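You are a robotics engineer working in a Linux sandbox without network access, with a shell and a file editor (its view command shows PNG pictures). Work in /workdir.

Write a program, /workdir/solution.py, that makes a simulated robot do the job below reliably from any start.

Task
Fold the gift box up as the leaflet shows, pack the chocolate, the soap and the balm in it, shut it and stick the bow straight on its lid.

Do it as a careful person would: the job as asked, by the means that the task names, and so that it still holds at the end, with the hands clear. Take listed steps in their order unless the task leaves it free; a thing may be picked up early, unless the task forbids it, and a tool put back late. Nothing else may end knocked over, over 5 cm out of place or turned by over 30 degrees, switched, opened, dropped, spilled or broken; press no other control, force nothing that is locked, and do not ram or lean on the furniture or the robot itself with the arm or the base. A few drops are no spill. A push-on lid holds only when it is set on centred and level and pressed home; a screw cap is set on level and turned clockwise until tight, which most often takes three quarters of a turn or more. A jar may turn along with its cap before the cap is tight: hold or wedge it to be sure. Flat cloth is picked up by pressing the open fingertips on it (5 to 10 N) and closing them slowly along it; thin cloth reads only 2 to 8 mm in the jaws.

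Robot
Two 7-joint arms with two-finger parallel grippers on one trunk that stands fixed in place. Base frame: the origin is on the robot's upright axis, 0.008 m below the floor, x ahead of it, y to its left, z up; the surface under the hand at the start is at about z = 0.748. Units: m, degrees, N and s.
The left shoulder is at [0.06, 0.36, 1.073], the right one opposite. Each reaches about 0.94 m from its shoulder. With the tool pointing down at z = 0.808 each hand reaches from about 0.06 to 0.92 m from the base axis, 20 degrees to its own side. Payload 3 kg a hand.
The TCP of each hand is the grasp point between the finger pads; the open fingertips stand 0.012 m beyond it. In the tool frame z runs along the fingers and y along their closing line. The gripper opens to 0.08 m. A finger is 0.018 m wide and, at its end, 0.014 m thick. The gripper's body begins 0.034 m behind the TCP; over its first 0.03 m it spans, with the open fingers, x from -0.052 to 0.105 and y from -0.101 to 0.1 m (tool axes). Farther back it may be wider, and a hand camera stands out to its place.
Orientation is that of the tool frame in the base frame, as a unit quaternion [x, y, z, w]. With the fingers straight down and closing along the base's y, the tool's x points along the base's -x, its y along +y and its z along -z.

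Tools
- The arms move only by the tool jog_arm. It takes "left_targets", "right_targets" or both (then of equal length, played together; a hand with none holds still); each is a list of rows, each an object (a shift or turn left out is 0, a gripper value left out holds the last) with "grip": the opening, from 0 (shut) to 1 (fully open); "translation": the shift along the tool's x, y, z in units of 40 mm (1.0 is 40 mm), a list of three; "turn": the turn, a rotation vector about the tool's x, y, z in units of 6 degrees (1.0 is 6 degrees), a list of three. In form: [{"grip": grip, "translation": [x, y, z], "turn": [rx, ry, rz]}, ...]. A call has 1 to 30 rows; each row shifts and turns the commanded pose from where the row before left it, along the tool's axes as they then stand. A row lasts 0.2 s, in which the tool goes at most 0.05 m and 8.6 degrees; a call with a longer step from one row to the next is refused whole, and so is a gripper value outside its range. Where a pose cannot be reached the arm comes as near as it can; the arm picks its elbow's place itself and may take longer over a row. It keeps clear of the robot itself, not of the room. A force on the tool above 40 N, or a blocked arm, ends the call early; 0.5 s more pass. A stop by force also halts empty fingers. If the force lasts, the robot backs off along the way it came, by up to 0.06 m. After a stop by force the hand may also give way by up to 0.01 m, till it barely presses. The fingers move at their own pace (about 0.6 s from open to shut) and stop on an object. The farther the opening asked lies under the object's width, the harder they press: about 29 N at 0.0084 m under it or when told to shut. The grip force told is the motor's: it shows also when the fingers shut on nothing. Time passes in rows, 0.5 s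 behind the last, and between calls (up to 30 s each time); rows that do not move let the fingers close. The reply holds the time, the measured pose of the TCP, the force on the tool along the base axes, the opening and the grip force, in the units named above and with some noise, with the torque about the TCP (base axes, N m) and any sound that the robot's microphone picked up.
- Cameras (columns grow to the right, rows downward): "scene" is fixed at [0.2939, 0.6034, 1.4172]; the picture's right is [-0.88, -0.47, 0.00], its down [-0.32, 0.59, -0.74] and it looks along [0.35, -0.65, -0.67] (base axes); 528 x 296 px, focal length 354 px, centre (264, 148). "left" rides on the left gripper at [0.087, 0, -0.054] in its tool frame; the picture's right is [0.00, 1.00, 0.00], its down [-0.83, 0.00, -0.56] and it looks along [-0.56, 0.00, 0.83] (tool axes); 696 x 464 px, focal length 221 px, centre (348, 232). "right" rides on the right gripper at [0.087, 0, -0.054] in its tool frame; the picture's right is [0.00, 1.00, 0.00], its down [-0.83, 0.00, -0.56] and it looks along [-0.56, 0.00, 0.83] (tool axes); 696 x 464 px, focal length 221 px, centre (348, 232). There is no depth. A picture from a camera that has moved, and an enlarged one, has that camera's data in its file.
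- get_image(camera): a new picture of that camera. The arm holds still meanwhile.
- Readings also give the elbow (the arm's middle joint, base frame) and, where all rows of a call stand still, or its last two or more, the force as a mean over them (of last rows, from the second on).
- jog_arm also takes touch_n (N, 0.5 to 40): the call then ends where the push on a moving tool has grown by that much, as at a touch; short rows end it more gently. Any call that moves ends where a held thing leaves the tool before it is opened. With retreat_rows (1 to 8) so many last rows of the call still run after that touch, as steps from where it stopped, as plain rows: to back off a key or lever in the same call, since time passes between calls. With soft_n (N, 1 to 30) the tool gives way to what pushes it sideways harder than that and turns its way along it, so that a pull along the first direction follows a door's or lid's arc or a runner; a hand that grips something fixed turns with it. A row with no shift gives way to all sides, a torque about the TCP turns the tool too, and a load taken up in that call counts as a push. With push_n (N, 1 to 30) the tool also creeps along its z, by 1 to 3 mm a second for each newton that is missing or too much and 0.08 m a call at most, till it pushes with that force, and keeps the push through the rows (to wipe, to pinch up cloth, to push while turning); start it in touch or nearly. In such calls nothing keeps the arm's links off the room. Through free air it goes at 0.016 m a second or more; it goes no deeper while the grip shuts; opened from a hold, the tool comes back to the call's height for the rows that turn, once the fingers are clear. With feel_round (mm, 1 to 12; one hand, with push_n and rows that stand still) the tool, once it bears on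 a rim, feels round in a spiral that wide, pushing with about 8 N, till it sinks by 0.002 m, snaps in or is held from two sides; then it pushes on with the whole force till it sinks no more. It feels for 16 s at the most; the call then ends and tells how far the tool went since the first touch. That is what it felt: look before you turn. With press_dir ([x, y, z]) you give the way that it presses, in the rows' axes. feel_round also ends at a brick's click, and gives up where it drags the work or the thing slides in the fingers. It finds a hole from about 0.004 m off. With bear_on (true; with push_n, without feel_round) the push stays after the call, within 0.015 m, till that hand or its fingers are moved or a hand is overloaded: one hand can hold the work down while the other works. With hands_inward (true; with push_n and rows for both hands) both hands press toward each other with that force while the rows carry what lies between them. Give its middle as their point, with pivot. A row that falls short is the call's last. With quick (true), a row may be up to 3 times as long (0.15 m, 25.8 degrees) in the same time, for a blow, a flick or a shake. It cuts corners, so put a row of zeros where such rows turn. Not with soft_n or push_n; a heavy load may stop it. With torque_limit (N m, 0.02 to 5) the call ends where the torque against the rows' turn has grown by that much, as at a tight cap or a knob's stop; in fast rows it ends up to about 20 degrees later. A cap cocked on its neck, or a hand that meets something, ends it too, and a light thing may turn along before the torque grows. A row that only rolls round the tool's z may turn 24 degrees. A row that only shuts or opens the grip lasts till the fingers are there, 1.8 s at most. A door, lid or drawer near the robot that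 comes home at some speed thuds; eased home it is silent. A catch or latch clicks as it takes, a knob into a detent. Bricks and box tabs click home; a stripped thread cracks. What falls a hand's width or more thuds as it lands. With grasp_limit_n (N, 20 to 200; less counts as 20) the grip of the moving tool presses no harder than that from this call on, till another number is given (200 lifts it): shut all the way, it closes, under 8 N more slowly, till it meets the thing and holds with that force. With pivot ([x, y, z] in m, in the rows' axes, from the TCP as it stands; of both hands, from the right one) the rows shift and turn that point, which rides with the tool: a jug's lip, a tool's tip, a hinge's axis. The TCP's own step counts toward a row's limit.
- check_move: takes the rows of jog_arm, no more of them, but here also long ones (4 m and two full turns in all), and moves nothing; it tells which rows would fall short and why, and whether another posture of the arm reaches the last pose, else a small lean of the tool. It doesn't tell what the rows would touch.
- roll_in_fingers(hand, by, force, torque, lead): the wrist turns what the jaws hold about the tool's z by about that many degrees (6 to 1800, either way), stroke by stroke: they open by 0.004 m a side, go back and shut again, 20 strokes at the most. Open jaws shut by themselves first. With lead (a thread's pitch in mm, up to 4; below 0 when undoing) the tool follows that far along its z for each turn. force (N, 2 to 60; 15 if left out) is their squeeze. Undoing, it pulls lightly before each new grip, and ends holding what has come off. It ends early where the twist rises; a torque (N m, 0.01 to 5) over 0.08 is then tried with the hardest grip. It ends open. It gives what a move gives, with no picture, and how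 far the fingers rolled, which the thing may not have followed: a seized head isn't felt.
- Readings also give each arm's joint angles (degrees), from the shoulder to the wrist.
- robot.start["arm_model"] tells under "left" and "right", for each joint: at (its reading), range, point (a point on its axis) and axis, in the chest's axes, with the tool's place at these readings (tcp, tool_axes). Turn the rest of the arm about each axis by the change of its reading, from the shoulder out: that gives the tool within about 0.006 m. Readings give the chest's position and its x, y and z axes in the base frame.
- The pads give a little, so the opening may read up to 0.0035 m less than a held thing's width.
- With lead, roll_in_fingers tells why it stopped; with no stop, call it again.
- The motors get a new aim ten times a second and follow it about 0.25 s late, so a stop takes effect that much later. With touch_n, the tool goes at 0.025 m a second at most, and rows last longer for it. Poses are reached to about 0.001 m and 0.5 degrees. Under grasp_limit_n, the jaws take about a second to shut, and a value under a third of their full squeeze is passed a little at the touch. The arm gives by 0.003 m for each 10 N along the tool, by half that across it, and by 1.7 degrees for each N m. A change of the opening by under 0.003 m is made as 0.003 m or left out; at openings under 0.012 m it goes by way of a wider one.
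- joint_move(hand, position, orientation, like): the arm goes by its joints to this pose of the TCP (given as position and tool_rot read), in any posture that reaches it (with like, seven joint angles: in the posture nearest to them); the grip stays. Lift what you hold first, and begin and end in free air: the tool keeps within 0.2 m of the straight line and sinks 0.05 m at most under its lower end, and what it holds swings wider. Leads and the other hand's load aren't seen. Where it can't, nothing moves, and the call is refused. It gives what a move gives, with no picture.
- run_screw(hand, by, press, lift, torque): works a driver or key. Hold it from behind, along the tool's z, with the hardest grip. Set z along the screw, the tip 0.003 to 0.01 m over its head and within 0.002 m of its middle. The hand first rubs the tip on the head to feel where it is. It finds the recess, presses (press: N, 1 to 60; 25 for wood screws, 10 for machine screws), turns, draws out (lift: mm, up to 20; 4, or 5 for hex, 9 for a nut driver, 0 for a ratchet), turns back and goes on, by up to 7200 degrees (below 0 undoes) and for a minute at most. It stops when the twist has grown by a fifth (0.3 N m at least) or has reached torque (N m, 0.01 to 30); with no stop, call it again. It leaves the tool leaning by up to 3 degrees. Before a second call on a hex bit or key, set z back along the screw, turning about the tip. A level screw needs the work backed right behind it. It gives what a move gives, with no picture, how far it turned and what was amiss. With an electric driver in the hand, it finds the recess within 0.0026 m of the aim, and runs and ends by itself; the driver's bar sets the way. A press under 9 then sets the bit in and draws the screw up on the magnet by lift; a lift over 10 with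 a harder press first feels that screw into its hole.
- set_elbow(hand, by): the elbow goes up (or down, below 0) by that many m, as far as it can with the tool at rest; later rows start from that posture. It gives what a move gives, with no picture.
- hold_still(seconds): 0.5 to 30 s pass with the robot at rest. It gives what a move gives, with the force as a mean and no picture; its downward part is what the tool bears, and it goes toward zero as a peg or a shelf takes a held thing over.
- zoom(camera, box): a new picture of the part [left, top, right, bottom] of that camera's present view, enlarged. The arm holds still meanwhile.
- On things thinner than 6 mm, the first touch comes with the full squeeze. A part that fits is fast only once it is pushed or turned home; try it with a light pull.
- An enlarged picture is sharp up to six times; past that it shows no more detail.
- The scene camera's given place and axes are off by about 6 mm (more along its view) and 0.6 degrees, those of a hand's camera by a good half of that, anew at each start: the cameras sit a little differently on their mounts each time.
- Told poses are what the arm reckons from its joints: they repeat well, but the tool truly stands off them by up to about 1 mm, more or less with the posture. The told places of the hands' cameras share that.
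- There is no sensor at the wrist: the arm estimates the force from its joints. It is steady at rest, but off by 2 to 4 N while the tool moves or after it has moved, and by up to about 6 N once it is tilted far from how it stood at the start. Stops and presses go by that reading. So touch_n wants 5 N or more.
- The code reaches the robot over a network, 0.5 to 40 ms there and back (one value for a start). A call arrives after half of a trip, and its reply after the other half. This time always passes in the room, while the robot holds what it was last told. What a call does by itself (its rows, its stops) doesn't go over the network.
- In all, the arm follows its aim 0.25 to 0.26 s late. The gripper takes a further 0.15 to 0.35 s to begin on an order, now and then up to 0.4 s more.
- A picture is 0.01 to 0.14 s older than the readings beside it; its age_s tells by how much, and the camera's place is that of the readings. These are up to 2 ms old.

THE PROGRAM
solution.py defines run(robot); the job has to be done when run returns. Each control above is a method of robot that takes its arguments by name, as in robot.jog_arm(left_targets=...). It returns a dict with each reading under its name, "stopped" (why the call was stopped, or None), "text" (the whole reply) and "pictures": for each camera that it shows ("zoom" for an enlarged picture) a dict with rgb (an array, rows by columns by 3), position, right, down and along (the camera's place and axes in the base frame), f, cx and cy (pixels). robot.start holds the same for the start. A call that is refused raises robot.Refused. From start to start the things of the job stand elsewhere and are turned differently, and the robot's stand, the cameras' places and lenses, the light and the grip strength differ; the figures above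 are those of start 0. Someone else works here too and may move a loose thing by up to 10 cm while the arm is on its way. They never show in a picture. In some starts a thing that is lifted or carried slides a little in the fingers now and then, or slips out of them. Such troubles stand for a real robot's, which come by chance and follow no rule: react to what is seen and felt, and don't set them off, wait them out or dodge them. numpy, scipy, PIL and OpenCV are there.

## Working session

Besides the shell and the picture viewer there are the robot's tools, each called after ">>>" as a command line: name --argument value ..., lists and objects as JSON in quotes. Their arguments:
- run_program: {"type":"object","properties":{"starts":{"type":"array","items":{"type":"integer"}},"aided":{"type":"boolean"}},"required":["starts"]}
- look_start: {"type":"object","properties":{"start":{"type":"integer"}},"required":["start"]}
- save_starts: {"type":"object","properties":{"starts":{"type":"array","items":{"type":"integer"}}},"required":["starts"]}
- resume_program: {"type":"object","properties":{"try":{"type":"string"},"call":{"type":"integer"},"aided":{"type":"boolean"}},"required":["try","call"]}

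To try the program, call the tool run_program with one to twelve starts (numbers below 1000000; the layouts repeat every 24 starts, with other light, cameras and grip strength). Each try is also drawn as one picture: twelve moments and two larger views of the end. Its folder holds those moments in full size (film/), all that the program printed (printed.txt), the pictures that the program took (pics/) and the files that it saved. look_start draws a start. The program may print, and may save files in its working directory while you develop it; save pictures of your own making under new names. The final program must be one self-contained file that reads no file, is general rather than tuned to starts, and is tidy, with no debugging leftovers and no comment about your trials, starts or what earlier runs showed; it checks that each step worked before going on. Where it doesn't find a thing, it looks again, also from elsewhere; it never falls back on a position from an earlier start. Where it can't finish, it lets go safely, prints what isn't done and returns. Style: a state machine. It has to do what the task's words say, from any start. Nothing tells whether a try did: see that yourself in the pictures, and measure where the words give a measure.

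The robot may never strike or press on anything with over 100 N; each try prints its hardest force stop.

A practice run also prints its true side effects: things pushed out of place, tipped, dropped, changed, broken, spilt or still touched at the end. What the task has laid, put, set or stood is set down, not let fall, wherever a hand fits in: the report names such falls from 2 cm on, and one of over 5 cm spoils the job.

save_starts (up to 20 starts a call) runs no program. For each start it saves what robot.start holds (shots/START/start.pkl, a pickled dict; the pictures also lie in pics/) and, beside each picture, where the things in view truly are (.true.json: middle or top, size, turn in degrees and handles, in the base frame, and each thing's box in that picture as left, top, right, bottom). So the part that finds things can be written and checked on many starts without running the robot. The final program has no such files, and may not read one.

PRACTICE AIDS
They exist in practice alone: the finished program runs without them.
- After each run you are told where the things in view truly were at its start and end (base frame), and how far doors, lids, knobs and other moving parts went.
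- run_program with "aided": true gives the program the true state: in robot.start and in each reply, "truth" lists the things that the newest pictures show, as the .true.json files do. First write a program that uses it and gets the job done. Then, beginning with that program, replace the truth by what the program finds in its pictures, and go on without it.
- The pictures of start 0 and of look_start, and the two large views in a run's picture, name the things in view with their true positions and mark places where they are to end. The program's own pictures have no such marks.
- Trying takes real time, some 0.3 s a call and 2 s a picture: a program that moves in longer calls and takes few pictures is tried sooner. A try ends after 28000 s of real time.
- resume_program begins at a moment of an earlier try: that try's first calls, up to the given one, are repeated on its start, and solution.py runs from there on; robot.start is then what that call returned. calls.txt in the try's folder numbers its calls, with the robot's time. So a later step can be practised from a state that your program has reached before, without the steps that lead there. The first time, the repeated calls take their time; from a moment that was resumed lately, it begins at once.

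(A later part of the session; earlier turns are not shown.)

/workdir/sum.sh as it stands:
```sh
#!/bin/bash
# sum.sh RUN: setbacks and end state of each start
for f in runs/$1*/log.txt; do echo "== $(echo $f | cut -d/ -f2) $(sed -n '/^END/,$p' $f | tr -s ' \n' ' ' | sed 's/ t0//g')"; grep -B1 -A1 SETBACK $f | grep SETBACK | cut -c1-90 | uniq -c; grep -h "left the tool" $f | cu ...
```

>>> run_program --starts '[63,70,72,73,74,75,76,77,78,79]' --aided true

```text
start 63: the program ran to its end; ended at 508 s after 331 calls; force stops 1, the hardest at 40 N; side effects: none; picture: runs/068_start63/film.png
truly, at the start (base frame, m): gift box middle [0.627, 0.254, 0.737], turned -68.0 degrees; chocolate middle [0.611, -0.157, 0.752], turned -93.0 degrees; gift box inside top [0.631, 0.256, 0.738], turned -68.0 degrees; soap middle [0.601, -0.071, 0.753], turned -93.0 degrees; balm middle [0.696, -0.076, 0.753], turned -93.0 degrees; bow middle [0.767, -0.153, 0.756], turned -93.0 degrees; gift box left front ear middle [0.508, 0.322, 0.737], turned to -0.0 degrees (shut 90.0, open 0.0); gift board middle [0.683, -0.118, 0.74], turned -93.0 degrees; gift box front wall middle [0.548, 0.222, 0.737], turned to 0.0 degrees (shut 90.0, open 0.0); gift box left outer wall middle [0.583, 0.362, 0.737], turned to -0.0 degrees (shut 90.0, open 0.0); gift box left wall top middle [0.571, 0.391, 0.737], turned to 0.0 degrees (shut 90.0, open 0.0); gift box left inner wall middle [0.559, 0.421, 0.737], turned to 0.0 degrees (shut 90.0, open 0.0); gift box left back ear middle [0.664, 0.386, 0.737], turned to 0.0 degrees (shut 90.0, open 0.0); gift box right front ear middle [0.59, 0.122, 0.737], turned to -0.0 degrees (shut 90.0, open 0.0); gift box back wall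 middle [0.707, 0.287, 0.737], turned to -0.0 degrees (shut 90.0, open 0.0); gift box right outer wall middle [0.671, 0.147, 0.737], turned to -0.0 degrees (shut 90.0, open 0.0)
truly, at the end (base frame, m): gift box middle [0.553, 0.338, 0.737], turned -85.0 degrees; chocolate middle [0.553, 0.367, 0.746], turned -86.0 degrees; gift box inside top [0.557, 0.338, 0.738], turned -85.0 degrees; soap middle [0.584, 0.098, 0.745], turned 51.0 degrees; balm middle [0.696, -0.076, 0.753], turned -93.0 degrees; bow middle [0.767, -0.153, 0.756], turned -93.0 degrees; gift box tuck flap middle [0.648, 0.346, 0.916], turned to 60.1 degrees (shut 90.0, open 0.0); gift box left lid wing middle [0.628, 0.444, 0.847], turned to 0.1 degrees (shut 90.0, open 0.0); gift box left wall top middle [0.546, 0.421, 0.797], turned to 89.4 degrees (shut 90.0, open 0.0); gift box left outer wall middle [0.546, 0.424, 0.767], turned to 89.6 degrees (shut 90.0, open 0.0); gift box left inner wall middle [0.546, 0.419, 0.768], turned to 90.8 degrees (shut 90.0, open 0.0); gift box right lid wing middle [0.644, 0.245, 0.847], turned to -0.2 degrees (shut 90.0, open 0.0); gift box lid middle [0.636, 0.345, 0.845], turned to -28.7 degrees (shut 90.0, open 0.0); gift box right wall top middle [0.56, 0.255, 0.798], turned to 85.3 degrees (shut 90.0, open 0.0); gift box front wall middle [0.497, 0.333, 0.767], turned to 90.0 degrees (shut 90.0, open 0.0); gift box back wall middle [0.609, 0.343, 0.767], turned to 89.7 degrees (shut 90.0, open 0.0)
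truly, parts that move: gift box left front ear turns from 90 (shut) to 0 (open) degrees: -0 at the start, -0 to 137 on the way, 89.5 at the end; gift box front wall turns from 90 (shut) to 0 (open) degrees: 0 at the start, -4.1 to 90 on the way, 90 at the end; gift box left outer wall turns from 90 (shut) to 0 (open) degrees: -0 at the start, -1.3 to 90.4 on the way, 89.6 at the end; gift box left wall top turns from 90 (shut) to 0 (open) degrees: 0 at the start, 0 to 103.6 on the way, 89.4 at the end; gift box left inner wall turns from 90 (shut) to 0 (open) degrees: 0 at the start, 0 to 103.6 on the way, 90.8 at the end; gift box left back ear turns from 90 (shut) to 0 (open) degrees: 0 at the start, -1.1 to 144.2 on the way, 89.5 at the end; gift box right front ear turns from 90 (shut) to 0 (open) degrees: -0 at the start, -0 to 137.9 on the way, 89.5 at the end; gift box back wall turns from 90 (shut) to 0 (open) degrees: -0 at the start, -0.7 to 141.6 on the way, 89.7 at the end
lock_side: the side wall's tabs did not click home
pick_gift: the chocolate is not in the hand
pack_gift: the soap is not in the hand
inspect_box: a pose is out of reach
let_go: a pose is out of reach
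let_go: a pose is out of reach
let_go: a pose is out of reach
let_go: a pose is out of reach
let_go: a pose is out of reach
Not done: pack the soap, pack the balm, shut the lid, stick the bow on

start 70: the program ran to its end; ended at 558 s after 332 calls; force stops 0; side effects: none; picture: runs/068_start70/film.png
truly, at the start (base frame, m): gift box middle [0.625, 0.227, 0.75], turned -83.0 degrees; chocolate middle [0.678, -0.197, 0.765], turned -83.0 degrees; gift box inside top [0.629, 0.228, 0.751], turned -83.0 degrees; soap middle [0.653, -0.113, 0.766], turned -83.0 degrees; balm middle [0.747, -0.102, 0.766], turned -83.0 degrees; bow middle [0.83, -0.165, 0.769], turned -83.0 degrees; gift box front wall middle [0.54, 0.216, 0.75], turned to 0.0 degrees (shut 90.0, open 0.0); gift box left front ear middle [0.528, 0.324, 0.75], turned to -0.0 degrees (shut 90.0, open 0.0); gift box right front ear middle [0.555, 0.109, 0.75], turned to -0.0 degrees (shut 90.0, open 0.0); gift board middle [0.742, -0.146, 0.753], turned -83.0 degrees; gift box left outer wall middle [0.611, 0.342, 0.75], turned to -0.0 degrees (shut 90.0, open 0.0); gift box right outer wall middle [0.64, 0.112, 0.75], turned to -0.0 degrees (shut 90.0, open 0.0); gift box left wall top middle [0.607, 0.374, 0.75], turned to 0.0 degrees (shut 90.0, open 0.0); gift box right wall top middle [0.644, 0.08, 0.75], turned to 0.0 degrees (shut 90.0, open 0.0); gift box left inner wall middle [0.603, 0.406, 0.75], turned to 0.0 degrees (shut 90.0, open 0.0); gift box back wall middle [0.711, 0.238, 0.75], turned to -0.0 degrees (shut 90.0, open 0.0)
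truly, at the end (base frame, m): bow middle [0.564, 0.115, 0.821], turned -86.0 degrees; gift box left wall top middle [0.555, 0.218, 0.81], turned to 90.1 degrees (shut 90.0, open 0.0); gift box right wall top middle [0.569, 0.051, 0.81], turned to 89.9 degrees (shut 90.0, open 0.0); gift box left outer wall middle [0.554, 0.22, 0.781], turned to 89.6 degrees (shut 90.0, open 0.0); gift box left lid wing middle [0.555, 0.212, 0.786], turned to 88.1 degrees (shut 90.0, open 0.0); gift box right outer wall middle [0.569, 0.048, 0.781], turned to 89.6 degrees (shut 90.0, open 0.0); gift box left inner wall middle [0.555, 0.215, 0.781], turned to 90.0 degrees (shut 90.0, open 0.0); gift box right lid wing middle [0.568, 0.056, 0.786], turned to 88.4 degrees (shut 90.0, open 0.0); gift box right inner wall middle [0.569, 0.053, 0.781], turned to 90.0 degrees (shut 90.0, open 0.0); gift board middle [0.742, -0.145, 0.753], turned -83.0 degrees; gift box lid middle [0.562, 0.134, 0.808], turned to 91.4 degrees (shut 90.0, open 0.0); gift box front wall middle [0.506, 0.129, 0.78], turned to 89.4 degrees (shut 90.0, open 0.0); gift box tuck flap middle [0.508, 0.129, 0.779], turned to 88.1 degrees (shut 90.0, open 0.0); gift box back wall middle [0.617, 0.139, 0.78], turned to 90.7 degrees (shut 90.0, open 0.0)
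truly, parts that move: gift box front wall turns from 90 (shut) to 0 (open) degrees: 0 at the start, -4.2 to 90.3 on the way, 89.4 at the end; gift box left front ear turns from 90 (shut) to 0 (open) degrees: -0 at the start, -0 to 137.6 on the way, 89.5 at the end; gift box right front ear turns from 90 (shut) to 0 (open) degrees: -0 at the start, -0 to 137.7 on the way, 89.5 at the end; gift box left outer wall turns from 90 (shut) to 0 (open) degrees: -0 at the start, -1.6 to 90.4 on the way, 89.6 at the end; gift box right outer wall turns from 90 (shut) to 0 (open) degrees: -0 at the start, -1.8 to 90.4 on the way, 89.6 at the end; gift box left wall top turns from 90 (shut) to 0 (open) degrees: 0 at the start, 0 to 104 on the way, 90.1 at the end; gift box right wall top turns from 90 (shut) to 0 (open) degrees: 0 at the start, 0 to 101.9 on the way, 89.9 at the end; gift box left inner wall turns from 90 (shut) to 0 (open) degrees: 0 at the start, 0 to 102.7 on the way, 90 at the end
pack_gift: the chocolate is not in the hand

start 72: the program ran to its end; ended at 582 s after 355 calls; force stops 2, the hardest at 40 N; side effects: none; picture: runs/068_start72/film.png
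truly, at the start (base frame, m): gift box middle [0.557, 0.116, 0.739], turned -117.0 degrees; chocolate middle [0.628, -0.334, 0.754], turned -2.0 degrees; gift box inside top [0.56, 0.114, 0.74], turned -117.0 degrees; soap middle [0.541, -0.346, 0.755], turned -2.0 degrees; balm middle [0.544, -0.251, 0.755], turned -2.0 degrees; bow middle [0.619, -0.179, 0.758], turned -2.0 degrees; gift box left back ear middle [0.681, 0.174, 0.739], turned to 0.0 degrees (shut 90.0, open 0.0); gift box back wall middle [0.634, 0.077, 0.739], turned to -0.0 degrees (shut 90.0, open 0.0); gift box left lid wing middle [0.756, 0.127, 0.739], turned to 0.0 degrees (shut 90.0, open 0.0); gift box left outer wall middle [0.609, 0.22, 0.739], turned to -0.0 degrees (shut 90.0, open 0.0); gift box lid middle [0.709, 0.039, 0.739], turned to -0.0 degrees (shut 90.0, open 0.0); gift box left wall top middle [0.624, 0.248, 0.739], turned to 0.0 degrees (shut 90.0, open 0.0); gift box left inner wall middle [0.638, 0.277, 0.739], turned to 0.0 degrees (shut 90.0, open 0.0); gift box left front ear middle [0.531, 0.251, 0.739], turned to -0.0 degrees (shut 90.0, open 0.0); gift box right back ear middle [0.583, -0.018, 0.739], turned to 0.0 degrees (shut 90.0, open 0.0); gift box front wall middle [0.481, 0.155, 0.739], turned to 0.0 degrees (shut 90.0, open 0.0)
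truly, at the end (base frame, m): bow middle [0.554, 0.031, 0.809], turned -86.0 degrees; gift board middle [0.587, -0.263, 0.742], turned -2.0 degrees; gift box left wall top middle [0.548, 0.135, 0.799], turned to 92.1 degrees (shut 90.0, open 0.0); gift box right wall top middle [0.558, -0.032, 0.799], turned to 90.5 degrees (shut 90.0, open 0.0); gift box left outer wall middle [0.548, 0.137, 0.769], turned to 89.6 degrees (shut 90.0, open 0.0); gift box right outer wall middle [0.558, -0.035, 0.769], turned to 89.6 degrees (shut 90.0, open 0.0); gift box left lid wing middle [0.548, 0.129, 0.775], turned to 88.1 degrees (shut 90.0, open 0.0); gift box left inner wall middle [0.548, 0.133, 0.77], turned to 88.1 degrees (shut 90.0, open 0.0); gift box right lid wing middle [0.557, -0.026, 0.775], turned to 88.9 degrees (shut 90.0, open 0.0); gift box right inner wall middle [0.557, -0.029, 0.77], turned to 88.9 degrees (shut 90.0, open 0.0); gift box lid middle [0.553, 0.051, 0.797], turned to 91.5 degrees (shut 90.0, open 0.0); gift box front wall middle [0.497, 0.048, 0.769], turned to 89.3 degrees (shut 90.0, open 0.0); gift box tuck flap middle [0.499, 0.048, 0.768], turned to 88.0 degrees (shut 90.0, open 0.0); gift box back wall middle [0.608, 0.054, 0.769], turned to 90.7 degrees (shut 90.0, open 0.0)
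truly, parts that move: gift box left back ear turns from 90 (shut) to 0 (open) degrees: 0 at the start, -1.2 to 143.9 on the way, 89.5 at the end; gift box back wall turns from 90 (shut) to 0 (open) degrees: -0 at the start, -1.1 to 141 on the way, 90.7 at the end; gift box left lid wing turns from 90 (shut) to 0 (open) degrees: 0 at the start, 0 to 116 on the way, 88.1 at the end; gift box left outer wall turns from 90 (shut) to 0 (open) degrees: -0 at the start, -1.2 to 90.4 on the way, 89.6 at the end; gift box lid turns from 90 (shut) to 0 (open) degrees: -0 at the start, -52.7 to 91.5 on the way, 91.5 at the end; gift box left wall top turns from 90 (shut) to 0 (open) degrees: 0 at the start, 0 to 103.8 on the way, 92.1 at the end; gift box left inner wall turns from 90 (shut) to 0 (open) degrees: 0 at the start, 0 to 107.9 on the way, 88.1 at the end; gift box left front ear turns from 90 (shut) to 0 (open) degrees: -0 at the start, -0 to 137.6 on the way, 89.5 at the end
pick_gift: the soap is not in the hand

start 73: the program ran to its end; ended at 577 s after 336 calls; force stops 0; side effects: none; picture: runs/068_start73/film.png
truly, at the start (base frame, m): gift box middle [0.582, 0.228, 0.736], turned -92.0 degrees; chocolate middle [0.728, -0.093, 0.751], turned 100.0 degrees; gift box inside top [0.586, 0.228, 0.737], turned -92.0 degrees; soap middle [0.758, -0.175, 0.752], turned 100.0 degrees; balm middle [0.664, -0.191, 0.752], turned 100.0 degrees; bow middle [0.578, -0.132, 0.754], turned 100.0 degrees; gift box front wall middle [0.497, 0.231, 0.736], turned to 0.0 degrees (shut 90.0, open 0.0); gift box right outer wall middle [0.579, 0.112, 0.736], turned to -0.0 degrees (shut 90.0, open 0.0); gift box right front ear middle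 [0.495, 0.123, 0.736], turned to -0.0 degrees (shut 90.0, open 0.0); gift box back wall middle [0.669, 0.226, 0.736], turned to -0.0 degrees (shut 90.0, open 0.0); gift box right wall top middle [0.578, 0.08, 0.736], turned to 0.0 degrees (shut 90.0, open 0.0); gift box right back ear middle [0.664, 0.118, 0.736], turned to 0.0 degrees (shut 90.0, open 0.0); gift box right inner wall middle [0.577, 0.048, 0.736], turned to 0.0 degrees (shut 90.0, open 0.0); gift box left outer wall middle [0.586, 0.344, 0.736], turned to -0.0 degrees (shut 90.0, open 0.0); gift box left front ear middle [0.501, 0.339, 0.736], turned to -0.0 degrees (shut 90.0, open 0.0); gift board middle [0.667, -0.147, 0.739], turned 100.0 degrees
truly, at the end (base frame, m): bow middle [0.564, 0.137, 0.806], turned -90.0 degrees; gift board middle [0.667, -0.147, 0.739], turned 100.0 degrees; gift box left wall top middle [0.558, 0.237, 0.796], turned to 90.6 degrees (shut 90.0, open 0.0); gift box right wall top middle [0.565, 0.069, 0.796], turned to 90.5 degrees (shut 90.0, open 0.0); gift box left outer wall middle [0.558, 0.239, 0.766], turned to 89.6 degrees (shut 90.0, open 0.0); gift box right outer wall middle [0.565, 0.067, 0.766], turned to 89.6 degrees (shut 90.0, open 0.0); gift box left lid wing middle [0.558, 0.231, 0.771], turned to 88.1 degrees (shut 90.0, open 0.0); gift box right lid wing middle [0.565, 0.075, 0.771], turned to 88.4 degrees (shut 90.0, open 0.0); gift box left inner wall middle [0.558, 0.234, 0.767], turned to 89.6 degrees (shut 90.0, open 0.0); gift box right inner wall middle [0.565, 0.072, 0.767], turned to 89.4 degrees (shut 90.0, open 0.0); gift box lid middle [0.562, 0.153, 0.794], turned to 91.4 degrees (shut 90.0, open 0.0); gift box front wall middle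 [0.505, 0.151, 0.766], turned to 89.4 degrees (shut 90.0, open 0.0); gift box tuck flap middle [0.507, 0.151, 0.765], turned to 88.1 degrees (shut 90.0, open 0.0); gift box back wall middle [0.617, 0.155, 0.766], turned to 90.7 degrees (shut 90.0, open 0.0)
truly, parts that move: gift box front wall turns from 90 (shut) to 0 (open) degrees: 0 at the start, -4.1 to 90.2 on the way, 89.4 at the end; gift box right outer wall turns from 90 (shut) to 0 (open) degrees: -0 at the start, -1.8 to 90.4 on the way, 89.6 at the end; gift box right front ear turns from 90 (shut) to 0 (open) degrees: -0 at the start, -0 to 137.5 on the way, 89.5 at the end; gift box back wall turns from 90 (shut) to 0 (open) degrees: -0 at the start, -0.7 to 141.3 on the way, 90.7 at the end; gift box right wall top turns from 90 (shut) to 0 (open) degrees: 0 at the start, 0 to 100.2 on the way, 90.5 at the end; gift box right back ear turns from 90 (shut) to 0 (open) degrees: 0 at the start, -4.5 to 144.8 on the way, 89.5 at the end; gift box right inner wall turns from 90 (shut) to 0 (open) degrees: 0 at the start, 0 to 106.8 on the way, 89.4 at the end; gift box left outer wall turns from 90 (shut) to 0 (open) degrees: -0 at the start, -1.6 to 90.4 on the way, 89.6 at the end

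start 74: the program ran to its end; ended at 331 s after 204 calls; force stops 5, the hardest at 49 N; side effects: none; picture: runs/068_start74/film.png
truly, at the start (base frame, m): gift box middle [0.564, 0.258, 0.742], turned -102.0 degrees; chocolate middle [0.559, -0.088, 0.757], turned -95.0 degrees; gift box inside top [0.568, 0.257, 0.743], turned -102.0 degrees; soap middle [0.551, -0.001, 0.758], turned -95.0 degrees; balm middle [0.646, -0.009, 0.757], turned -95.0 degrees; bow middle [0.715, -0.088, 0.76], turned -95.0 degrees; gift box left outer wall middle [0.588, 0.372, 0.742], turned to -0.0 degrees (shut 90.0, open 0.0); gift box left back ear middle [0.669, 0.346, 0.742], turned to 0.0 degrees (shut 90.0, open 0.0); gift box left wall top middle [0.595, 0.403, 0.742], turned to 0.0 degrees (shut 90.0, open 0.0); gift box left inner wall middle [0.602, 0.434, 0.742], turned to 0.0 degrees (shut 90.0, open 0.0); gift box back wall middle [0.648, 0.24, 0.742], turned to -0.0 degrees (shut 90.0, open 0.0); gift box left front ear middle [0.504, 0.382, 0.742], turned to -0.0 degrees (shut 90.0, open 0.0); gift box front wall middle [0.48, 0.276, 0.742], turned to 0.0 degrees (shut 90.0, open 0.0); gift box left lid wing middle [0.753, 0.32, 0.742], turned to 0.0 degrees (shut 90.0, open 0.0); gift box lid middle [0.731, 0.222, 0.742], turned to 0.0 degrees (shut 90.0, open 0.0); gift box right outer wall middle [0.54, 0.145, 0.742], turned to -0.0 degrees (shut 90.0, open 0.0)
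truly, at the end (base frame, m): gift box middle [0.632, 0.3, 0.742], turned -100.0 degrees; chocolate middle [0.559, -0.088, 0.757], turned -95.0 degrees; gift box inside top [0.635, 0.299, 0.743], turned -100.0 degrees; soap middle [0.551, -0.001, 0.758], turned -95.0 degrees; balm middle [0.646, -0.009, 0.757], turned -95.0 degrees; bow middle [0.715, -0.088, 0.76], turned -95.0 degrees; gift board middle [0.633, -0.051, 0.745], turned -95.0 degrees; gift box right inner wall middle [0.614, 0.199, 0.814], turned to 5.3 degrees (shut 90.0, open 0.0); gift box right wall top middle [0.611, 0.179, 0.79], turned to 75.5 degrees (shut 90.0, open 0.0); gift box right lid wing middle [0.691, 0.188, 0.856], turned to 1.4 degrees (shut 90.0, open 0.0); gift box left inner wall middle [0.662, 0.477, 0.742], turned to 0.0 degrees (shut 90.0, open 0.0); gift box left lid wing middle [0.726, 0.385, 0.856], turned to 0.0 degrees (shut 90.0, open 0.0); gift box left front ear middle [0.578, 0.419, 0.764], turned to -0.1 degrees (shut 90.0, open 0.0); gift box left wall top middle [0.657, 0.446, 0.742], turned to -0.0 degrees (shut 90.0, open 0.0); gift box right outer wall middle [0.614, 0.196, 0.765], turned to 50.3 degrees (shut 90.0, open 0.0); gift box right front ear middle [0.563, 0.222, 0.779], turned to 79.9 degrees (shut 90.0, open 0.0)
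truly, parts that move: gift box left outer wall turns from 90 (shut) to 0 (open) degrees: -0 at the start, -0.8 to 0.5 on the way, 0.1 at the end; gift box left back ear turns from 90 (shut) to 0 (open) degrees: 0 at the start, -1.2 to 0 on the way, -1.2 at the end; gift box left wall top turns from 90 (shut) to 0 (open) degrees: 0 at the start, 0 to 0 on the way, -0 at the end; gift box left inner wall turns from 90 (shut) to 0 (open) degrees: 0 at the start, 0 to 0.1 on the way, 0 at the end; gift box back wall turns from 90 (shut) to 0 (open) degrees: -0 at the start, -0.7 to 140.3 on the way, 75.1 at the end; gift box left front ear turns from 90 (shut) to 0 (open) degrees: -0 at the start, -0.1 to -0 on the way, -0.1 at the end; gift box front wall turns from 90 (shut) to 0 (open) degrees: 0 at the start, -4.3 to 90.2 on the way, 51.9 at the end; gift box left lid wing turns from 90 (shut) to 0 (open) degrees: 0 at the start, 0 to 0 on the way, 0 at the end
lock_side: the side wall's tabs did not click home
lock_side: stopped in row 1 (right hand): the force on the tool passed its limit at 45 N
lock_side: stopped in row 1 (right hand): the force on the tool passed its limit at 49 N
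lock_side: stopped in row 1 (right hand): the force on the tool passed its limit at 41 N
Not done: fold the box, pack the chocolate, pack the soap, pack the balm, shut the lid, stick the bow on

start 75: the program ran to its end; ended at 564 s after 343 calls; force stops 0; side effects: none; picture: runs/068_start75/film.png
truly, at the start (base frame, m): gift box middle [0.592, 0.191, 0.748], turned -92.0 degrees; chocolate middle [0.597, -0.226, 0.763], turned -82.0 degrees; gift box inside top [0.596, 0.191, 0.749], turned -92.0 degrees; soap middle [0.57, -0.143, 0.764], turned -82.0 degrees; balm middle [0.664, -0.13, 0.763], turned -82.0 degrees; bow middle [0.748, -0.192, 0.766], turned -82.0 degrees; gift box front wall middle [0.506, 0.194, 0.748], turned to 0.0 degrees (shut 90.0, open 0.0); gift box right front ear middle [0.503, 0.086, 0.748], turned to -0.0 degrees (shut 90.0, open 0.0); gift box right outer wall middle [0.588, 0.075, 0.748], turned to -0.0 degrees (shut 90.0, open 0.0); gift board middle [0.66, -0.174, 0.751], turned -82.0 degrees; gift box left front ear middle [0.511, 0.302, 0.748], turned to -0.0 degrees (shut 90.0, open 0.0); gift box back wall middle [0.678, 0.188, 0.748], turned to -0.0 degrees (shut 90.0, open 0.0); gift box left outer wall middle [0.596, 0.307, 0.748], turned to -0.0 degrees (shut 90.0, open 0.0); gift box right wall top middle [0.586, 0.043, 0.748], turned to 0.0 degrees (shut 90.0, open 0.0); gift box right back ear middle [0.672, 0.08, 0.748], turned to 0.0 degrees (shut 90.0, open 0.0); gift box left wall top middle [0.597, 0.339, 0.748], turned to 0.0 degrees (shut 90.0, open 0.0)
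truly, at the end (base frame, m): bow middle [0.567, 0.079, 0.818], turned -88.0 degrees; gift board middle [0.66, -0.175, 0.751], turned -82.0 degrees; gift box left wall top middle [0.562, 0.182, 0.808], turned to 90.4 degrees (shut 90.0, open 0.0); gift box right wall top middle [0.569, 0.014, 0.808], turned to 90.0 degrees (shut 90.0, open 0.0); gift box left outer wall middle [0.562, 0.184, 0.778], turned to 89.6 degrees (shut 90.0, open 0.0); gift box right outer wall middle [0.569, 0.012, 0.778], turned to 89.6 degrees (shut 90.0, open 0.0); gift box left lid wing middle [0.562, 0.176, 0.783], turned to 88.1 degrees (shut 90.0, open 0.0); gift box left inner wall middle [0.562, 0.179, 0.778], turned to 89.7 degrees (shut 90.0, open 0.0); gift box right lid wing middle [0.569, 0.02, 0.783], turned to 88.4 degrees (shut 90.0, open 0.0); gift box right inner wall middle [0.569, 0.017, 0.778], turned to 89.9 degrees (shut 90.0, open 0.0); gift box lid middle [0.566, 0.098, 0.806], turned to 91.5 degrees (shut 90.0, open 0.0); gift box front wall middle [0.509, 0.096, 0.777], turned to 89.4 degrees (shut 90.0, open 0.0); gift box tuck flap middle [0.512, 0.096, 0.777], turned to 88.0 degrees (shut 90.0, open 0.0); gift box back wall middle [0.621, 0.1, 0.778], turned to 90.7 degrees (shut 90.0, open 0.0)
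truly, parts that move: gift box front wall turns from 90 (shut) to 0 (open) degrees: 0 at the start, -4.2 to 90.2 on the way, 89.4 at the end; gift box right front ear turns from 90 (shut) to 0 (open) degrees: -0 at the start, -0 to 137.2 on the way, 89.5 at the end; gift box right outer wall turns from 90 (shut) to 0 (open) degrees: -0 at the start, -2.2 to 90.4 on the way, 89.6 at the end; gift box left front ear turns from 90 (shut) to 0 (open) degrees: -0 at the start, -0 to 136.9 on the way, 89.5 at the end; gift box back wall turns from 90 (shut) to 0 (open) degrees: -0 at the start, -0.8 to 141.7 on the way, 90.7 at the end; gift box left outer wall turns from 90 (shut) to 0 (open) degrees: -0 at the start, -1.7 to 90.4 on the way, 89.6 at the end; gift box right wall top turns from 90 (shut) to 0 (open) degrees: 0 at the start, -0.3 to 100.7 on the way, 90 at the end; gift box right back ear turns from 90 (shut) to 0 (open) degrees: 0 at the start, -5 to 142.6 on the way, 89.5 at the end
pick_gift: the chocolate is not in the hand

start 76: the program ran to its end; ended at 519 s after 309 calls; force stops 0; side effects: none; picture: runs/068_start76/film.png
truly, at the start (base frame, m): gift box middle [0.582, 0.233, 0.733], turned -92.0 degrees; chocolate middle [0.572, -0.167, 0.748], turned -105.0 degrees; gift box inside top [0.586, 0.233, 0.734], turned -92.0 degrees; soap middle [0.579, -0.08, 0.749], turned -105.0 degrees; balm middle [0.671, -0.104, 0.749], turned -105.0 degrees; bow middle [0.725, -0.194, 0.751], turned -105.0 degrees; gift box left outer wall middle [0.587, 0.349, 0.733], turned to -0.0 degrees (shut 90.0, open 0.0); gift box left back ear middle [0.671, 0.338, 0.733], turned to 0.0 degrees (shut 90.0, open 0.0); gift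 box back wall middle [0.668, 0.23, 0.733], turned to -0.0 degrees (shut 90.0, open 0.0); gift box left wall top middle [0.588, 0.381, 0.733], turned to 0.0 degrees (shut 90.0, open 0.0); gift box left inner wall middle [0.589, 0.413, 0.733], turned to 0.0 degrees (shut 90.0, open 0.0); gift box left front ear middle [0.502, 0.345, 0.733], turned to -0.0 degrees (shut 90.0, open 0.0); gift box front wall middle [0.497, 0.237, 0.733], turned to 0.0 degrees (shut 90.0, open 0.0); gift box left lid wing middle [0.759, 0.327, 0.733], turned to 0.0 degrees (shut 90.0, open 0.0); gift box lid middle [0.753, 0.227, 0.733], turned to -0.0 degrees (shut 90.0, open 0.0); gift box right back ear middle [0.663, 0.122, 0.733], turned to 0.0 degrees (shut 90.0, open 0.0)
truly, at the end (base frame, m): bow middle [0.56, 0.125, 0.803], turned -79.0 degrees; gift board middle [0.651, -0.143, 0.736], turned -105.0 degrees; gift box left wall top middle [0.541, 0.227, 0.793], turned to 90.8 degrees (shut 90.0, open 0.0); gift box right wall top middle [0.571, 0.062, 0.793], turned to 90.0 degrees (shut 90.0, open 0.0); gift box left outer wall middle [0.541, 0.229, 0.763], turned to 89.6 degrees (shut 90.0, open 0.0); gift box right outer wall middle [0.571, 0.06, 0.763], turned to 89.6 degrees (shut 90.0, open 0.0); gift box left lid wing middle [0.542, 0.222, 0.768], turned to 88.1 degrees (shut 90.0, open 0.0); gift box left inner wall middle [0.542, 0.225, 0.764], turned to 89.3 degrees (shut 90.0, open 0.0); gift box right lid wing middle [0.57, 0.068, 0.768], turned to 88.4 degrees (shut 90.0, open 0.0); gift box right inner wall middle [0.57, 0.065, 0.764], turned to 89.9 degrees (shut 90.0, open 0.0); gift box lid middle [0.557, 0.145, 0.791], turned to 91.5 degrees (shut 90.0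, open 0.0); gift box front wall middle [0.501, 0.135, 0.763], turned to 89.4 degrees (shut 90.0, open 0.0); gift box tuck flap middle [0.503, 0.135, 0.762], turned to 88.0 degrees (shut 90.0, open 0.0); gift box back wall middle [0.611, 0.154, 0.763], turned to 90.7 degrees (shut 90.0, open 0.0)
truly, parts that move: gift box left outer wall turns from 90 (shut) to 0 (open) degrees: -0 at the start, -1.4 to 90.4 on the way, 89.6 at the end; gift box left back ear turns from 90 (shut) to 0 (open) degrees: 0 at the start, -1.1 to 142.9 on the way, 89.5 at the end; gift box back wall turns from 90 (shut) to 0 (open) degrees: -0 at the start, -1.1 to 141.4 on the way, 90.7 at the end; gift box left wall top turns from 90 (shut) to 0 (open) degrees: 0 at the start, 0 to 103.7 on the way, 90.8 at the end; gift box left inner wall turns from 90 (shut) to 0 (open) degrees: 0 at the start, 0 to 101.7 on the way, 89.3 at the end; gift box left front ear turns from 90 (shut) to 0 (open) degrees: -0 at the start, -0 to 137.4 on the way, 89.5 at the end; gift box front wall turns from 90 (shut) to 0 (open) degrees: 0 at the start, -3.7 to 90.2 on the way, 89.4 at the end; gift box left lid wing turns from 90 (shut) to 0 (open) degrees: 0 at the start, 0 to 109.1 on the way, 88.1 at the end

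start 77: the program ran to its end; ended at 551 s after 328 calls; force stops 0; side effects: none; picture: runs/068_start77/film.png
truly, at the start (base frame, m): gift box middle [0.632, 0.195, 0.734], turned -72.0 degrees; chocolate middle [0.581, -0.19, 0.749], turned -80.0 degrees; gift box inside top [0.636, 0.196, 0.735], turned -72.0 degrees; soap middle [0.551, -0.108, 0.75], turned -80.0 degrees; balm middle [0.645, -0.092, 0.75], turned -80.0 degrees; bow middle [0.731, -0.152, 0.753], turned -80.0 degrees; gift box left outer wall middle [0.596, 0.305, 0.734], turned to -0.0 degrees (shut 90.0, open 0.0); gift box left wall top middle [0.586, 0.336, 0.734], turned to 0.0 degrees (shut 90.0, open 0.0); gift box left back ear middle [0.679, 0.324, 0.734], turned to 0.0 degrees (shut 90.0, open 0.0); gift box left inner wall middle [0.576, 0.366, 0.734], turned to 0.0 degrees (shut 90.0, open 0.0); gift box left front ear middle [0.518, 0.272, 0.734], turned to -0.0 degrees (shut 90.0, open 0.0); gift box back wall middle [0.714, 0.222, 0.734], turned to -0.0 degrees (shut 90.0, open 0.0); gift box front wall middle [0.551, 0.168, 0.734], turned to 0.0 degrees (shut 90.0, open 0.0); gift box left lid wing middle [0.765, 0.344, 0.734], turned to 0.0 degrees (shut 90.0, open 0.0); gift box lid middle [0.794, 0.248, 0.734], turned to -0.0 degrees (shut 90.0, open 0.0); gift box right outer wall middle [0.668, 0.085, 0.734], turned to -0.0 degrees (shut 90.0, open 0.0)
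truly, at the end (base frame, m): bow middle [0.56, 0.122, 0.804], turned -86.0 degrees; gift board middle [0.642, -0.136, 0.737], turned -80.0 degrees; gift box right wall top middle [0.565, 0.058, 0.794], turned to 87.9 degrees (shut 90.0, open 0.0); gift box left wall top middle [0.552, 0.225, 0.794], turned to 91.5 degrees (shut 90.0, open 0.0); gift box right outer wall middle [0.565, 0.056, 0.764], turned to 89.6 degrees (shut 90.0, open 0.0); gift box left outer wall middle [0.552, 0.227, 0.764], turned to 89.6 degrees (shut 90.0, open 0.0); gift box left lid wing middle [0.553, 0.22, 0.77], turned to 88.1 degrees (shut 90.0, open 0.0); gift box right lid wing middle [0.565, 0.064, 0.77], turned to 89.0 degrees (shut 90.0, open 0.0); gift box right inner wall middle [0.565, 0.061, 0.765], turned to 91.4 degrees (shut 90.0, open 0.0); gift box left inner wall middle [0.553, 0.223, 0.765], turned to 88.7 degrees (shut 90.0, open 0.0); gift box lid middle [0.559, 0.142, 0.792], turned to 91.5 degrees (shut 90.0, open 0.0); gift box front wall middle [0.503, 0.137, 0.764], turned to 89.4 degrees (shut 90.0, open 0.0); gift box tuck flap middle [0.505, 0.138, 0.763], turned to 88.0 degrees (shut 90.0, open 0.0); gift box back wall middle [0.614, 0.146, 0.764], turned to 90.7 degrees (shut 90.0, open 0.0)
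truly, parts that move: gift box left outer wall turns from 90 (shut) to 0 (open) degrees: -0 at the start, -1.2 to 90.4 on the way, 89.6 at the end; gift box left wall top turns from 90 (shut) to 0 (open) degrees: 0 at the start, 0 to 103.7 on the way, 91.5 at the end; gift box left back ear turns from 90 (shut) to 0 (open) degrees: 0 at the start, -1.1 to 140.9 on the way, 89.5 at the end; gift box left inner wall turns from 90 (shut) to 0 (open) degrees: 0 at the start, 0 to 105.7 on the way, 88.7 at the end; gift box left front ear turns from 90 (shut) to 0 (open) degrees: -0 at the start, -0 to 137.1 on the way, 89.5 at the end; gift box back wall turns from 90 (shut) to 0 (open) degrees: -0 at the start, -1.1 to 141.2 on the way, 90.7 at the end; gift box front wall turns from 90 (shut) to 0 (open) degrees: 0 at the start, -3.5 to 90.1 on the way, 89.4 at the end; gift box left lid wing turns from 90 (shut) to 0 (open) degrees: 0 at the start, 0 to 115.5 on the way, 88.1 at the end

start 78: the program ran to its end; ended at 521 s after 315 calls; force stops 0; side effects: none; picture: runs/068_start78/film.png
truly, at the start (base frame, m): gift box middle [0.598, 0.088, 0.745], turned -93.0 degrees; chocolate middle [0.616, -0.305, 0.76], turned -97.0 degrees; gift box inside top [0.602, 0.088, 0.746], turned -93.0 degrees; soap middle [0.611, -0.218, 0.761], turned -97.0 degrees; balm middle [0.705, -0.229, 0.761], turned -97.0 degrees; bow middle [0.772, -0.31, 0.764], turned -97.0 degrees; gift box left outer wall middle [0.603, 0.204, 0.745], turned to -0.0 degrees (shut 90.0, open 0.0); gift box left back ear middle [0.687, 0.193, 0.745], turned to 0.0 degrees (shut 90.0, open 0.0); gift box left wall top middle [0.604, 0.237, 0.745], turned to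 0.0 degrees (shut 90.0, open 0.0); gift box back wall middle [0.684, 0.085, 0.745], turned to -0.0 degrees (shut 90.0, open 0.0); gift box left front ear middle [0.518, 0.2, 0.745], turned to -0.0 degrees (shut 90.0, open 0.0); gift box front wall middle [0.512, 0.092, 0.745], turned to 0.0 degrees (shut 90.0, open 0.0); gift box left inner wall middle [0.606, 0.268, 0.745], turned to 0.0 degrees (shut 90.0, open 0.0); gift board middle [0.691, -0.271, 0.748], turned -97.0 degrees; gift box left lid wing middle [0.774, 0.181, 0.745], turned to 0.0 degrees (shut 90.0, open 0.0); gift box lid middle [0.768, 0.081, 0.745], turned to -0.0 degrees (shut 90.0, open 0.0)
truly, at the end (base frame, m): bow middle [0.566, 0.013, 0.816], turned -85.0 degrees; gift board middle [0.69, -0.27, 0.748], turned -96.0 degrees; gift box left wall top middle [0.555, 0.117, 0.805], turned to 89.9 degrees (shut 90.0, open 0.0); gift box right wall top middle [0.571, -0.05, 0.805], turned to 89.8 degrees (shut 90.0, open 0.0); gift box left outer wall middle [0.555, 0.119, 0.776], turned to 89.6 degrees (shut 90.0, open 0.0); gift box right outer wall middle [0.571, -0.052, 0.776], turned to 89.6 degrees (shut 90.0, open 0.0); gift box left lid wing middle [0.555, 0.111, 0.781], turned to 88.1 degrees (shut 90.0, open 0.0); gift box left inner wall middle [0.555, 0.114, 0.776], turned to 90.3 degrees (shut 90.0, open 0.0); gift box right lid wing middle [0.57, -0.044, 0.781], turned to 88.5 degrees (shut 90.0, open 0.0); gift box right inner wall middle [0.57, -0.047, 0.776], turned to 90.1 degrees (shut 90.0, open 0.0); gift box lid middle [0.563, 0.033, 0.803], turned to 91.5 degrees (shut 90.0, open 0.0); gift box front wall middle [0.507, 0.028, 0.775], turned to 89.4 degrees (shut 90.0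, open 0.0); gift box tuck flap middle [0.509, 0.028, 0.774], turned to 88.0 degrees (shut 90.0, open 0.0); gift box back wall middle [0.618, 0.039, 0.775], turned to 90.7 degrees (shut 90.0, open 0.0)
truly, parts that move: gift box left outer wall turns from 90 (shut) to 0 (open) degrees: -0 at the start, -1.4 to 90.4 on the way, 89.6 at the end; gift box left back ear turns from 90 (shut) to 0 (open) degrees: 0 at the start, -1.2 to 145 on the way, 89.5 at the end; gift box left wall top turns from 90 (shut) to 0 (open) degrees: 0 at the start, 0 to 103.5 on the way, 89.9 at the end; gift box back wall turns from 90 (shut) to 0 (open) degrees: -0 at the start, -0.8 to 141.5 on the way, 90.7 at the end; gift box left front ear turns from 90 (shut) to 0 (open) degrees: -0 at the start, -0 to 137.8 on the way, 89.5 at the end; gift box front wall turns from 90 (shut) to 0 (open) degrees: 0 at the start, -4.4 to 90.2 on the way, 89.4 at the end; gift box left inner wall turns from 90 (shut) to 0 (open) degrees: 0 at the start, 0 to 101.7 on the way, 90.3 at the end; gift box left lid wing turns from 90 (shut) to 0 (open) degrees: 0 at the start, 0 to 110.2 on the way, 88.1 at the end

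start 79: the program ran to its end; ended at 581 s after 345 calls; force stops 0; side effects: none; picture: runs/068_start79/film.png
truly, at the start (base frame, m): gift box middle [0.611, 0.29, 0.743], turned -119.0 degrees; chocolate middle [0.579, -0.146, 0.758], turned -94.0 degrees; gift box inside top [0.615, 0.288, 0.744], turned -119.0 degrees; soap middle [0.57, -0.059, 0.759], turned -94.0 degrees; balm middle [0.665, -0.065, 0.759], turned -94.0 degrees; bow middle [0.735, -0.143, 0.762], turned -94.0 degrees; gift box right front ear middle [0.484, 0.237, 0.743], turned to -0.0 degrees (shut 90.0, open 0.0); gift box right outer wall middle [0.554, 0.189, 0.743], turned to -0.0 degrees (shut 90.0, open 0.0); gift box front wall middle [0.537, 0.332, 0.743], turned to 0.0 degrees (shut 90.0, open 0.0); gift board middle [0.652, -0.107, 0.746], turned -94.0 degrees; gift box right wall top middle [0.538, 0.161, 0.743], turned to 0.0 degrees (shut 90.0, open 0.0); gift box right inner wall middle [0.522, 0.133, 0.743], turned to 0.0 degrees (shut 90.0, open 0.0); gift box right back ear middle [0.631, 0.154, 0.743], turned to 0.0 degrees (shut 90.0, open 0.0); gift box back wall middle [0.686, 0.248, 0.743], turned to -0.0 degrees (shut 90.0, open 0.0); gift box left front ear middle [0.591, 0.426, 0.743], turned to -0.0 degrees (shut 90.0, open 0.0); gift box left outer wall middle [0.668, 0.391, 0.743], turned to -0.0 degrees (shut 90.0, open 0.0)
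truly, at the end (base frame, m): bow middle [0.557, 0.146, 0.813], turned -87.0 degrees; gift board middle [0.652, -0.108, 0.746], turned -94.0 degrees; gift box left wall top middle [0.552, 0.25, 0.803], turned to 91.5 degrees (shut 90.0, open 0.0); gift box right wall top middle [0.561, 0.083, 0.803], turned to 91.0 degrees (shut 90.0, open 0.0); gift box left outer wall middle [0.552, 0.252, 0.773], turned to 89.6 degrees (shut 90.0, open 0.0); gift box right outer wall middle [0.562, 0.08, 0.773], turned to 89.6 degrees (shut 90.0, open 0.0); gift box left lid wing middle [0.552, 0.244, 0.779], turned to 88.1 degrees (shut 90.0, open 0.0); gift box right lid wing middle [0.561, 0.088, 0.779], turned to 88.2 degrees (shut 90.0, open 0.0); gift box left inner wall middle [0.552, 0.247, 0.774], turned to 88.7 degrees (shut 90.0, open 0.0); gift box right inner wall middle [0.561, 0.085, 0.774], turned to 89.0 degrees (shut 90.0, open 0.0); gift box lid middle [0.557, 0.166, 0.801], turned to 91.5 degrees (shut 90.0, open 0.0); gift box front wall middle [0.5, 0.163, 0.773], turned to 89.4 degrees (shut 90.0, open 0.0); gift box back wall middle [0.612, 0.169, 0.773], turned to 90.7 degrees (shut 90.0, open 0.0)
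truly, parts that move: gift box right front ear turns from 90 (shut) to 0 (open) degrees: -0 at the start, -0 to 137.7 on the way, 89.5 at the end; gift box right outer wall turns from 90 (shut) to 0 (open) degrees: -0 at the start, -1.1 to 90.4 on the way, 89.6 at the end; gift box front wall turns from 90 (shut) to 0 (open) degrees: 0 at the start, -4.1 to 90.1 on the way, 89.4 at the end; gift box right wall top turns from 90 (shut) to 0 (open) degrees: 0 at the start, -0.1 to 97.2 on the way, 91 at the end; gift box right inner wall turns from 90 (shut) to 0 (open) degrees: 0 at the start, -0.1 to 104.2 on the way, 89 at the end; gift box right back ear turns from 90 (shut) to 0 (open) degrees: 0 at the start, -3.9 to 142 on the way, 89.5 at the end; gift box back wall turns from 90 (shut) to 0 (open) degrees: -0 at the start, -0.6 to 140.9 on the way, 90.7 at the end; gift box left front ear turns from 90 (shut) to 0 (open) degrees: -0 at the start, -0 to 137.5 on the way, 89.5 at the end
```

```bash
cd /workdir && ./sum.sh 068
```

```text
== 068_start63 
      1 SETBACK the side wall's tabs did not click home
      1 SETBACK the chocolate is not in the hand
      1 SETBACK the soap is not in the hand
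      6 SETBACK a pose is out of reach
   ! 462.9 stopped in row 4 (right hand): the held
== 068_start70 END 558.4 chocolate -31,5,9 y-2 soap 22,-18,10 y0 balm 26,32,10 y7 bow 19,1,71 y-1 t2 
      1 SETBACK the chocolate is not in the hand
   ! 317.5 stopped in row 7 (right hand): the held
== 068_start72 END 581.7 chocolate -31,6,9 y1 soap 23,-20,10 y1 balm 31,36,10 y84 bow 19,0,70 y1 t2 
      1 SETBACK the soap is not in the hand
== 068_start73 END 577.3 chocolate -33,6,9 y180 soap 21,-22,10 y178 balm 27,31,10 y-171 bow 16,2,70 y-2 t2 
== 068_start74 
      1 SETBACK the side wall's tabs did not click home
      1 SETBACK stopped in row 1 (right hand): the force on the tool passed its limit at 45 N
      1 SETBACK stopped in row 1 (right hand): the force on the tool passed its limit at 49 N
      1 SETBACK stopped in row 1 (right hand): the force on the tool passed its limit at 41 N
== 068_start75 END 564.0 chocolate -32,5,9 y-0 soap 22,-20,10 y1 balm 27,30,9 y-32 bow 18,1,70 y-0 t2 
      1 SETBACK the chocolate is not in the hand
   ! 330.9 stopped in row 2 (right hand): the held
== 068_start76 END 518.9 chocolate -30,6,9 y0 soap 24,-18,10 y0 balm 31,37,10 y-19 bow 19,1,70 y1 t2 
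== 068_start77 END 550.6 chocolate -30,5,9 y1 soap 22,-20,10 y-0 balm 26,30,10 y20 bow 20,-1,70 y-0 t2 
== 068_start78 END 521.2 chocolate -32,8,9 y-1 soap 22,-18,10 y-1 balm 29,31,10 y-7 bow 20,2,71 y-0 t2 
== 068_start79 END 580.7 chocolate -33,8,9 y-1 soap 22,-20,10 y-2 balm 27,28,10 y36 bow 19,-1,70 y-0 t2 
```

```bash
cd /workdir; sed -n '/^fold_back/,$p' runs/068_start74/log.txt | head -52 | cut -c1-150; echo; sed -n '/^begin_packing/,$p' runs/068_start63/log.txt | grep -v "see#" | head -50 | cut -c1-130
```

```text
fold_back 37.1
  wing 45.0 f=-4 | 0,-3,201 y0 t19 R[118,174,138]F[-1,2,0]w1.8
  lid 53.6 b=52 f=14 lid=26 | 0,1,59 y0
  b141 68.6 b=140 lid=6 rbe=-3 | 0,-2,47 y0 t14 L[-62,-99,85]F[-6,-3,0]w1.9 R[119,-32,135]F[1,6,0]w1.8
  b 73.9 b=77 f=1 lid=11 rbe=-1 | 1,0,20 y0 t14
fold_front 75.2
  f90 81.9 f=90 | 2,-1,0 y0 L[-63,-57,50]F[-1,-1,8]w1.9
  f 85.5 f=50 | 0,1,0 y0
hold_front 85.5
  fit#2 0.98 d[0,1 y0] err[0,0,0 y0] front=50/50 back=76/76 lid=87/88
  pinch 98.8  | 1,0,0 y-0 L[61,-86,36]F[-1,-2,-3]w1.8
fold_ears 100.6
  fe 110.1 f=90 rfe=138 | 0,0,0 y-0 R[81,-29,44]F[2,3,1]w0.0
  be 128.5 b=89 lid=6 rbe=143 rfe=80 | 0,1,0 y-0 R[76,51,40]F[-1,0,2]w18.7
  ears 131.2 b=82 | 1,0,0 y1
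raise_side 131.2
  scoop 136.4 b=73 rbe=81 ri=9 ro=18 rt=10 | -1,2,0 y1
  raised 142.9 rbe=90 rfe=86 ri=1 ro=90 rt=1 | 0,1,0 y1
  fit#3 0.98 d[1,1 y0] err[1,0,0 y-0] back=74/73 lid=79/79 o=46/90
right_back 142.9
  back 152.7 b=83 lid=9 rbe=82 ro=44 | 0,1,0 y1
lock_side 152.7
  105 159.5 b=81 rbe=96 rfe=90 ri=28 ro=90 rt=75 | 0,1,0 y1 R[73,-7,60]F[0,3,2]w37.6
  shut 165.7 b=83 rbe=90 ri=107 rt=73 | 0,1,0 y1 R[83,-7,30]F[2,0,0]w6.3
  seat 166.9  | 0,1,0 y1 R[83,-8,30]F[0,0,0]w8.5
  seat 168.2 ri=105 | 0,1,0 y1 R[82,-7,28]F[2,-2,8]w8.7
  seat 169.1  | -1,1,0 y1 R[83,-7,28]F[4,-4,10]w6.3
  seat 170.4  | -1,1,0 y1 R[83,-7,28]F[2,2,1]w6.3
  shut 172.9  | 0,1,0 y1 R[83,-7,29]F[0,-1,-1]w6.1
  seat 174.1 ri=107 rt=71 | 0,1,0 y1 R[83,-8,30]F[-1,-1,0]w8.5
  seat 175.8 ri=105 rt=73 | 0,1,0 y1 R[82,-7,28]F[1,-6,10]w8.7
   ! 176.8 stopped in row 1 (right hand): the force on the tool passed its limit at 40 N (the reading
  seat 178.1 rt=75 | -1,2,0 y1 R[83,-7,28]F[1,-2,10]w6.3
  seat 179.6  | 0,1,0 y1 R[84,-7,28]F[-1,-2,0]w6.3
  shut 182.2  | 0,1,0 y-0 R[84,-8,30]F[-1,1,0]w6.3
  seat 183.4 ri=108 rt=71 | 0,1,0 y-0 R[84,-8,30]F[-2,0,-1]w8.5
  seat 185.1 ri=105 rt=73 | 0,1,0 y1 R[82,-7,28]F[1,-4,11]w8.9
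   ! 186.2 stopped in row 1 (right hand): the force on the tool passed its limit at 40 N (the reading
  seat 187.7 rt=75 | -1,1,0 y1 R[83,-6,28]F[2,-2,10]w6.3
  seat 189.4  | 0,0,0 y-0 R[83,-8,28]F[0,2,0]w6.3
  shut 192.3 ri=109 rt=71 | -1,1,0 y-0 R[83,-7,30]F[0,0,2]w6.1
  seat 193.6 ri=107 | 0,1,0 y-0 R[83,-7,30]F[-2,-1,2]w8.5
  seat 195.5 ri=104 rt=74 | -1,1,0 y-0 R[82,-7,28]F[2,-5,16]w8.9
  seat 196.6 ri=106 | -1,1,0 y1 R[83,-7,28]F[3,-4,17]w6.3
  seat 198.4  | 0,0,0 y-0 R[84,-8,28]F[-2,1,2]w6.1
  shut 201.1 ri=110 rt=70 | -1,1,0 y1 R[83,-8,30]F[-1,0,2]w6.1
  seat 202.3 ri=108 | -1,1,0 y1 R[83,-8,30]F[-2,0,2]w8.5
  seat 204.2 ri=104 rt=74 | -1,1,0 y1 R[82,-7,28]F[3,-5,15]w8.9
  seat 205.1  | -2,2,0 y1 R[82,-7,28]F[4,-5,17]w6.3
  seat 206.8  | 0,1,0 y-0 R[83,-8,29]F[-1,0,0]w6.3
  done 210.5 rbe=82 rfe=86 ri=64 ro=50 rt=43 | 0,1,0 y1
SETBACK the side wall's tabs did not click home

begin_packing 381.9
inspect_box 388.6
  fit#10 0.81 d[-1,-1 y0] err[0,-1,0 y-0] lid=60/61
seek_gift 390.6
  bow yaw 266 0.44 err -1
pick_gift 393.0
  chocolate 402.9  | 0,1,0 y0 R[333,19,24]F[1,0,2]w0.0
SETBACK the chocolate is not in the hand
  last 402.9  | 0,1,0 y0 L[289,-37,230]F[-2,2,2]w59.7 R[333,19,24]F[1,0,2]w0.0
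let_go 402.9
begin_packing 408.5
inspect_box 410.7
  fit#14 0.79 d[0,0 y-0] err[1,-1,0 y-0] lid=60/61
seek_gift 412.6
  bow yaw 268 0.46 err 1
pick_gift 415.7
  chocolate 424.2  | -1,1,0 y0 R[310,62,24]F[0,0,0]w41.6
pack_gift 425.1
  down 431.6  | -1,1,0 y0 R[-31,-20,29]F[0,1,0]w41.6
    chocolate -32,2,9 y-1 t0
inspect_box 433.6
  fit#18 0.84 d[-1,-1 y-0] err[0,-1,0 y0] lid=60/61
seek_gift 435.2
  bow yaw 266 0.44 err -1
pick_gift 437.9
make_room 437.9
inspect_box 448.6
  fit#20 0.86 d[0,1 y0] err[1,-1,0 y0] lid=61/61
seek_gift 450.0
  bow yaw 268 0.43 err 1
pick_gift 452.5
  soap 460.0 rt=86 | -1,1,0 y-0 R[231,22,20]F[2,0,-1]w54.8
pack_gift 461.4
   ! 462.9 stopped in row 4 (right hand): the held thing left the tool; the commanded pose is now the
SETBACK the soap is not in the hand
  last 465.1  | -2,1,0 y-0 L[261,-41,230]F[-1,1,0]w71.8 R[24,-11,94]F[1,-1,0]w0.0
let_go 465.1
begin_packing 472.1
inspect_box 474.2
  fit#24 0.81 d[-2,0 y0] err[0,-1,0 y1] lid=60/61
seek_gift 476.3
  bow yaw 266 0.43 err -1
  bow yaw 268 0.30 err 1
pick_gift 481.2
make_room 481.2
inspect_box 496.5
SETBACK a pose is out of reach
  last 497.9  | -2,0,0 y0 L[153,-39,230]F[-1,2,0]w79.9 R[60,-3,153]F[0,1,0]w79.9
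let_go 497.9
SETBACK a pose is out of reach
```

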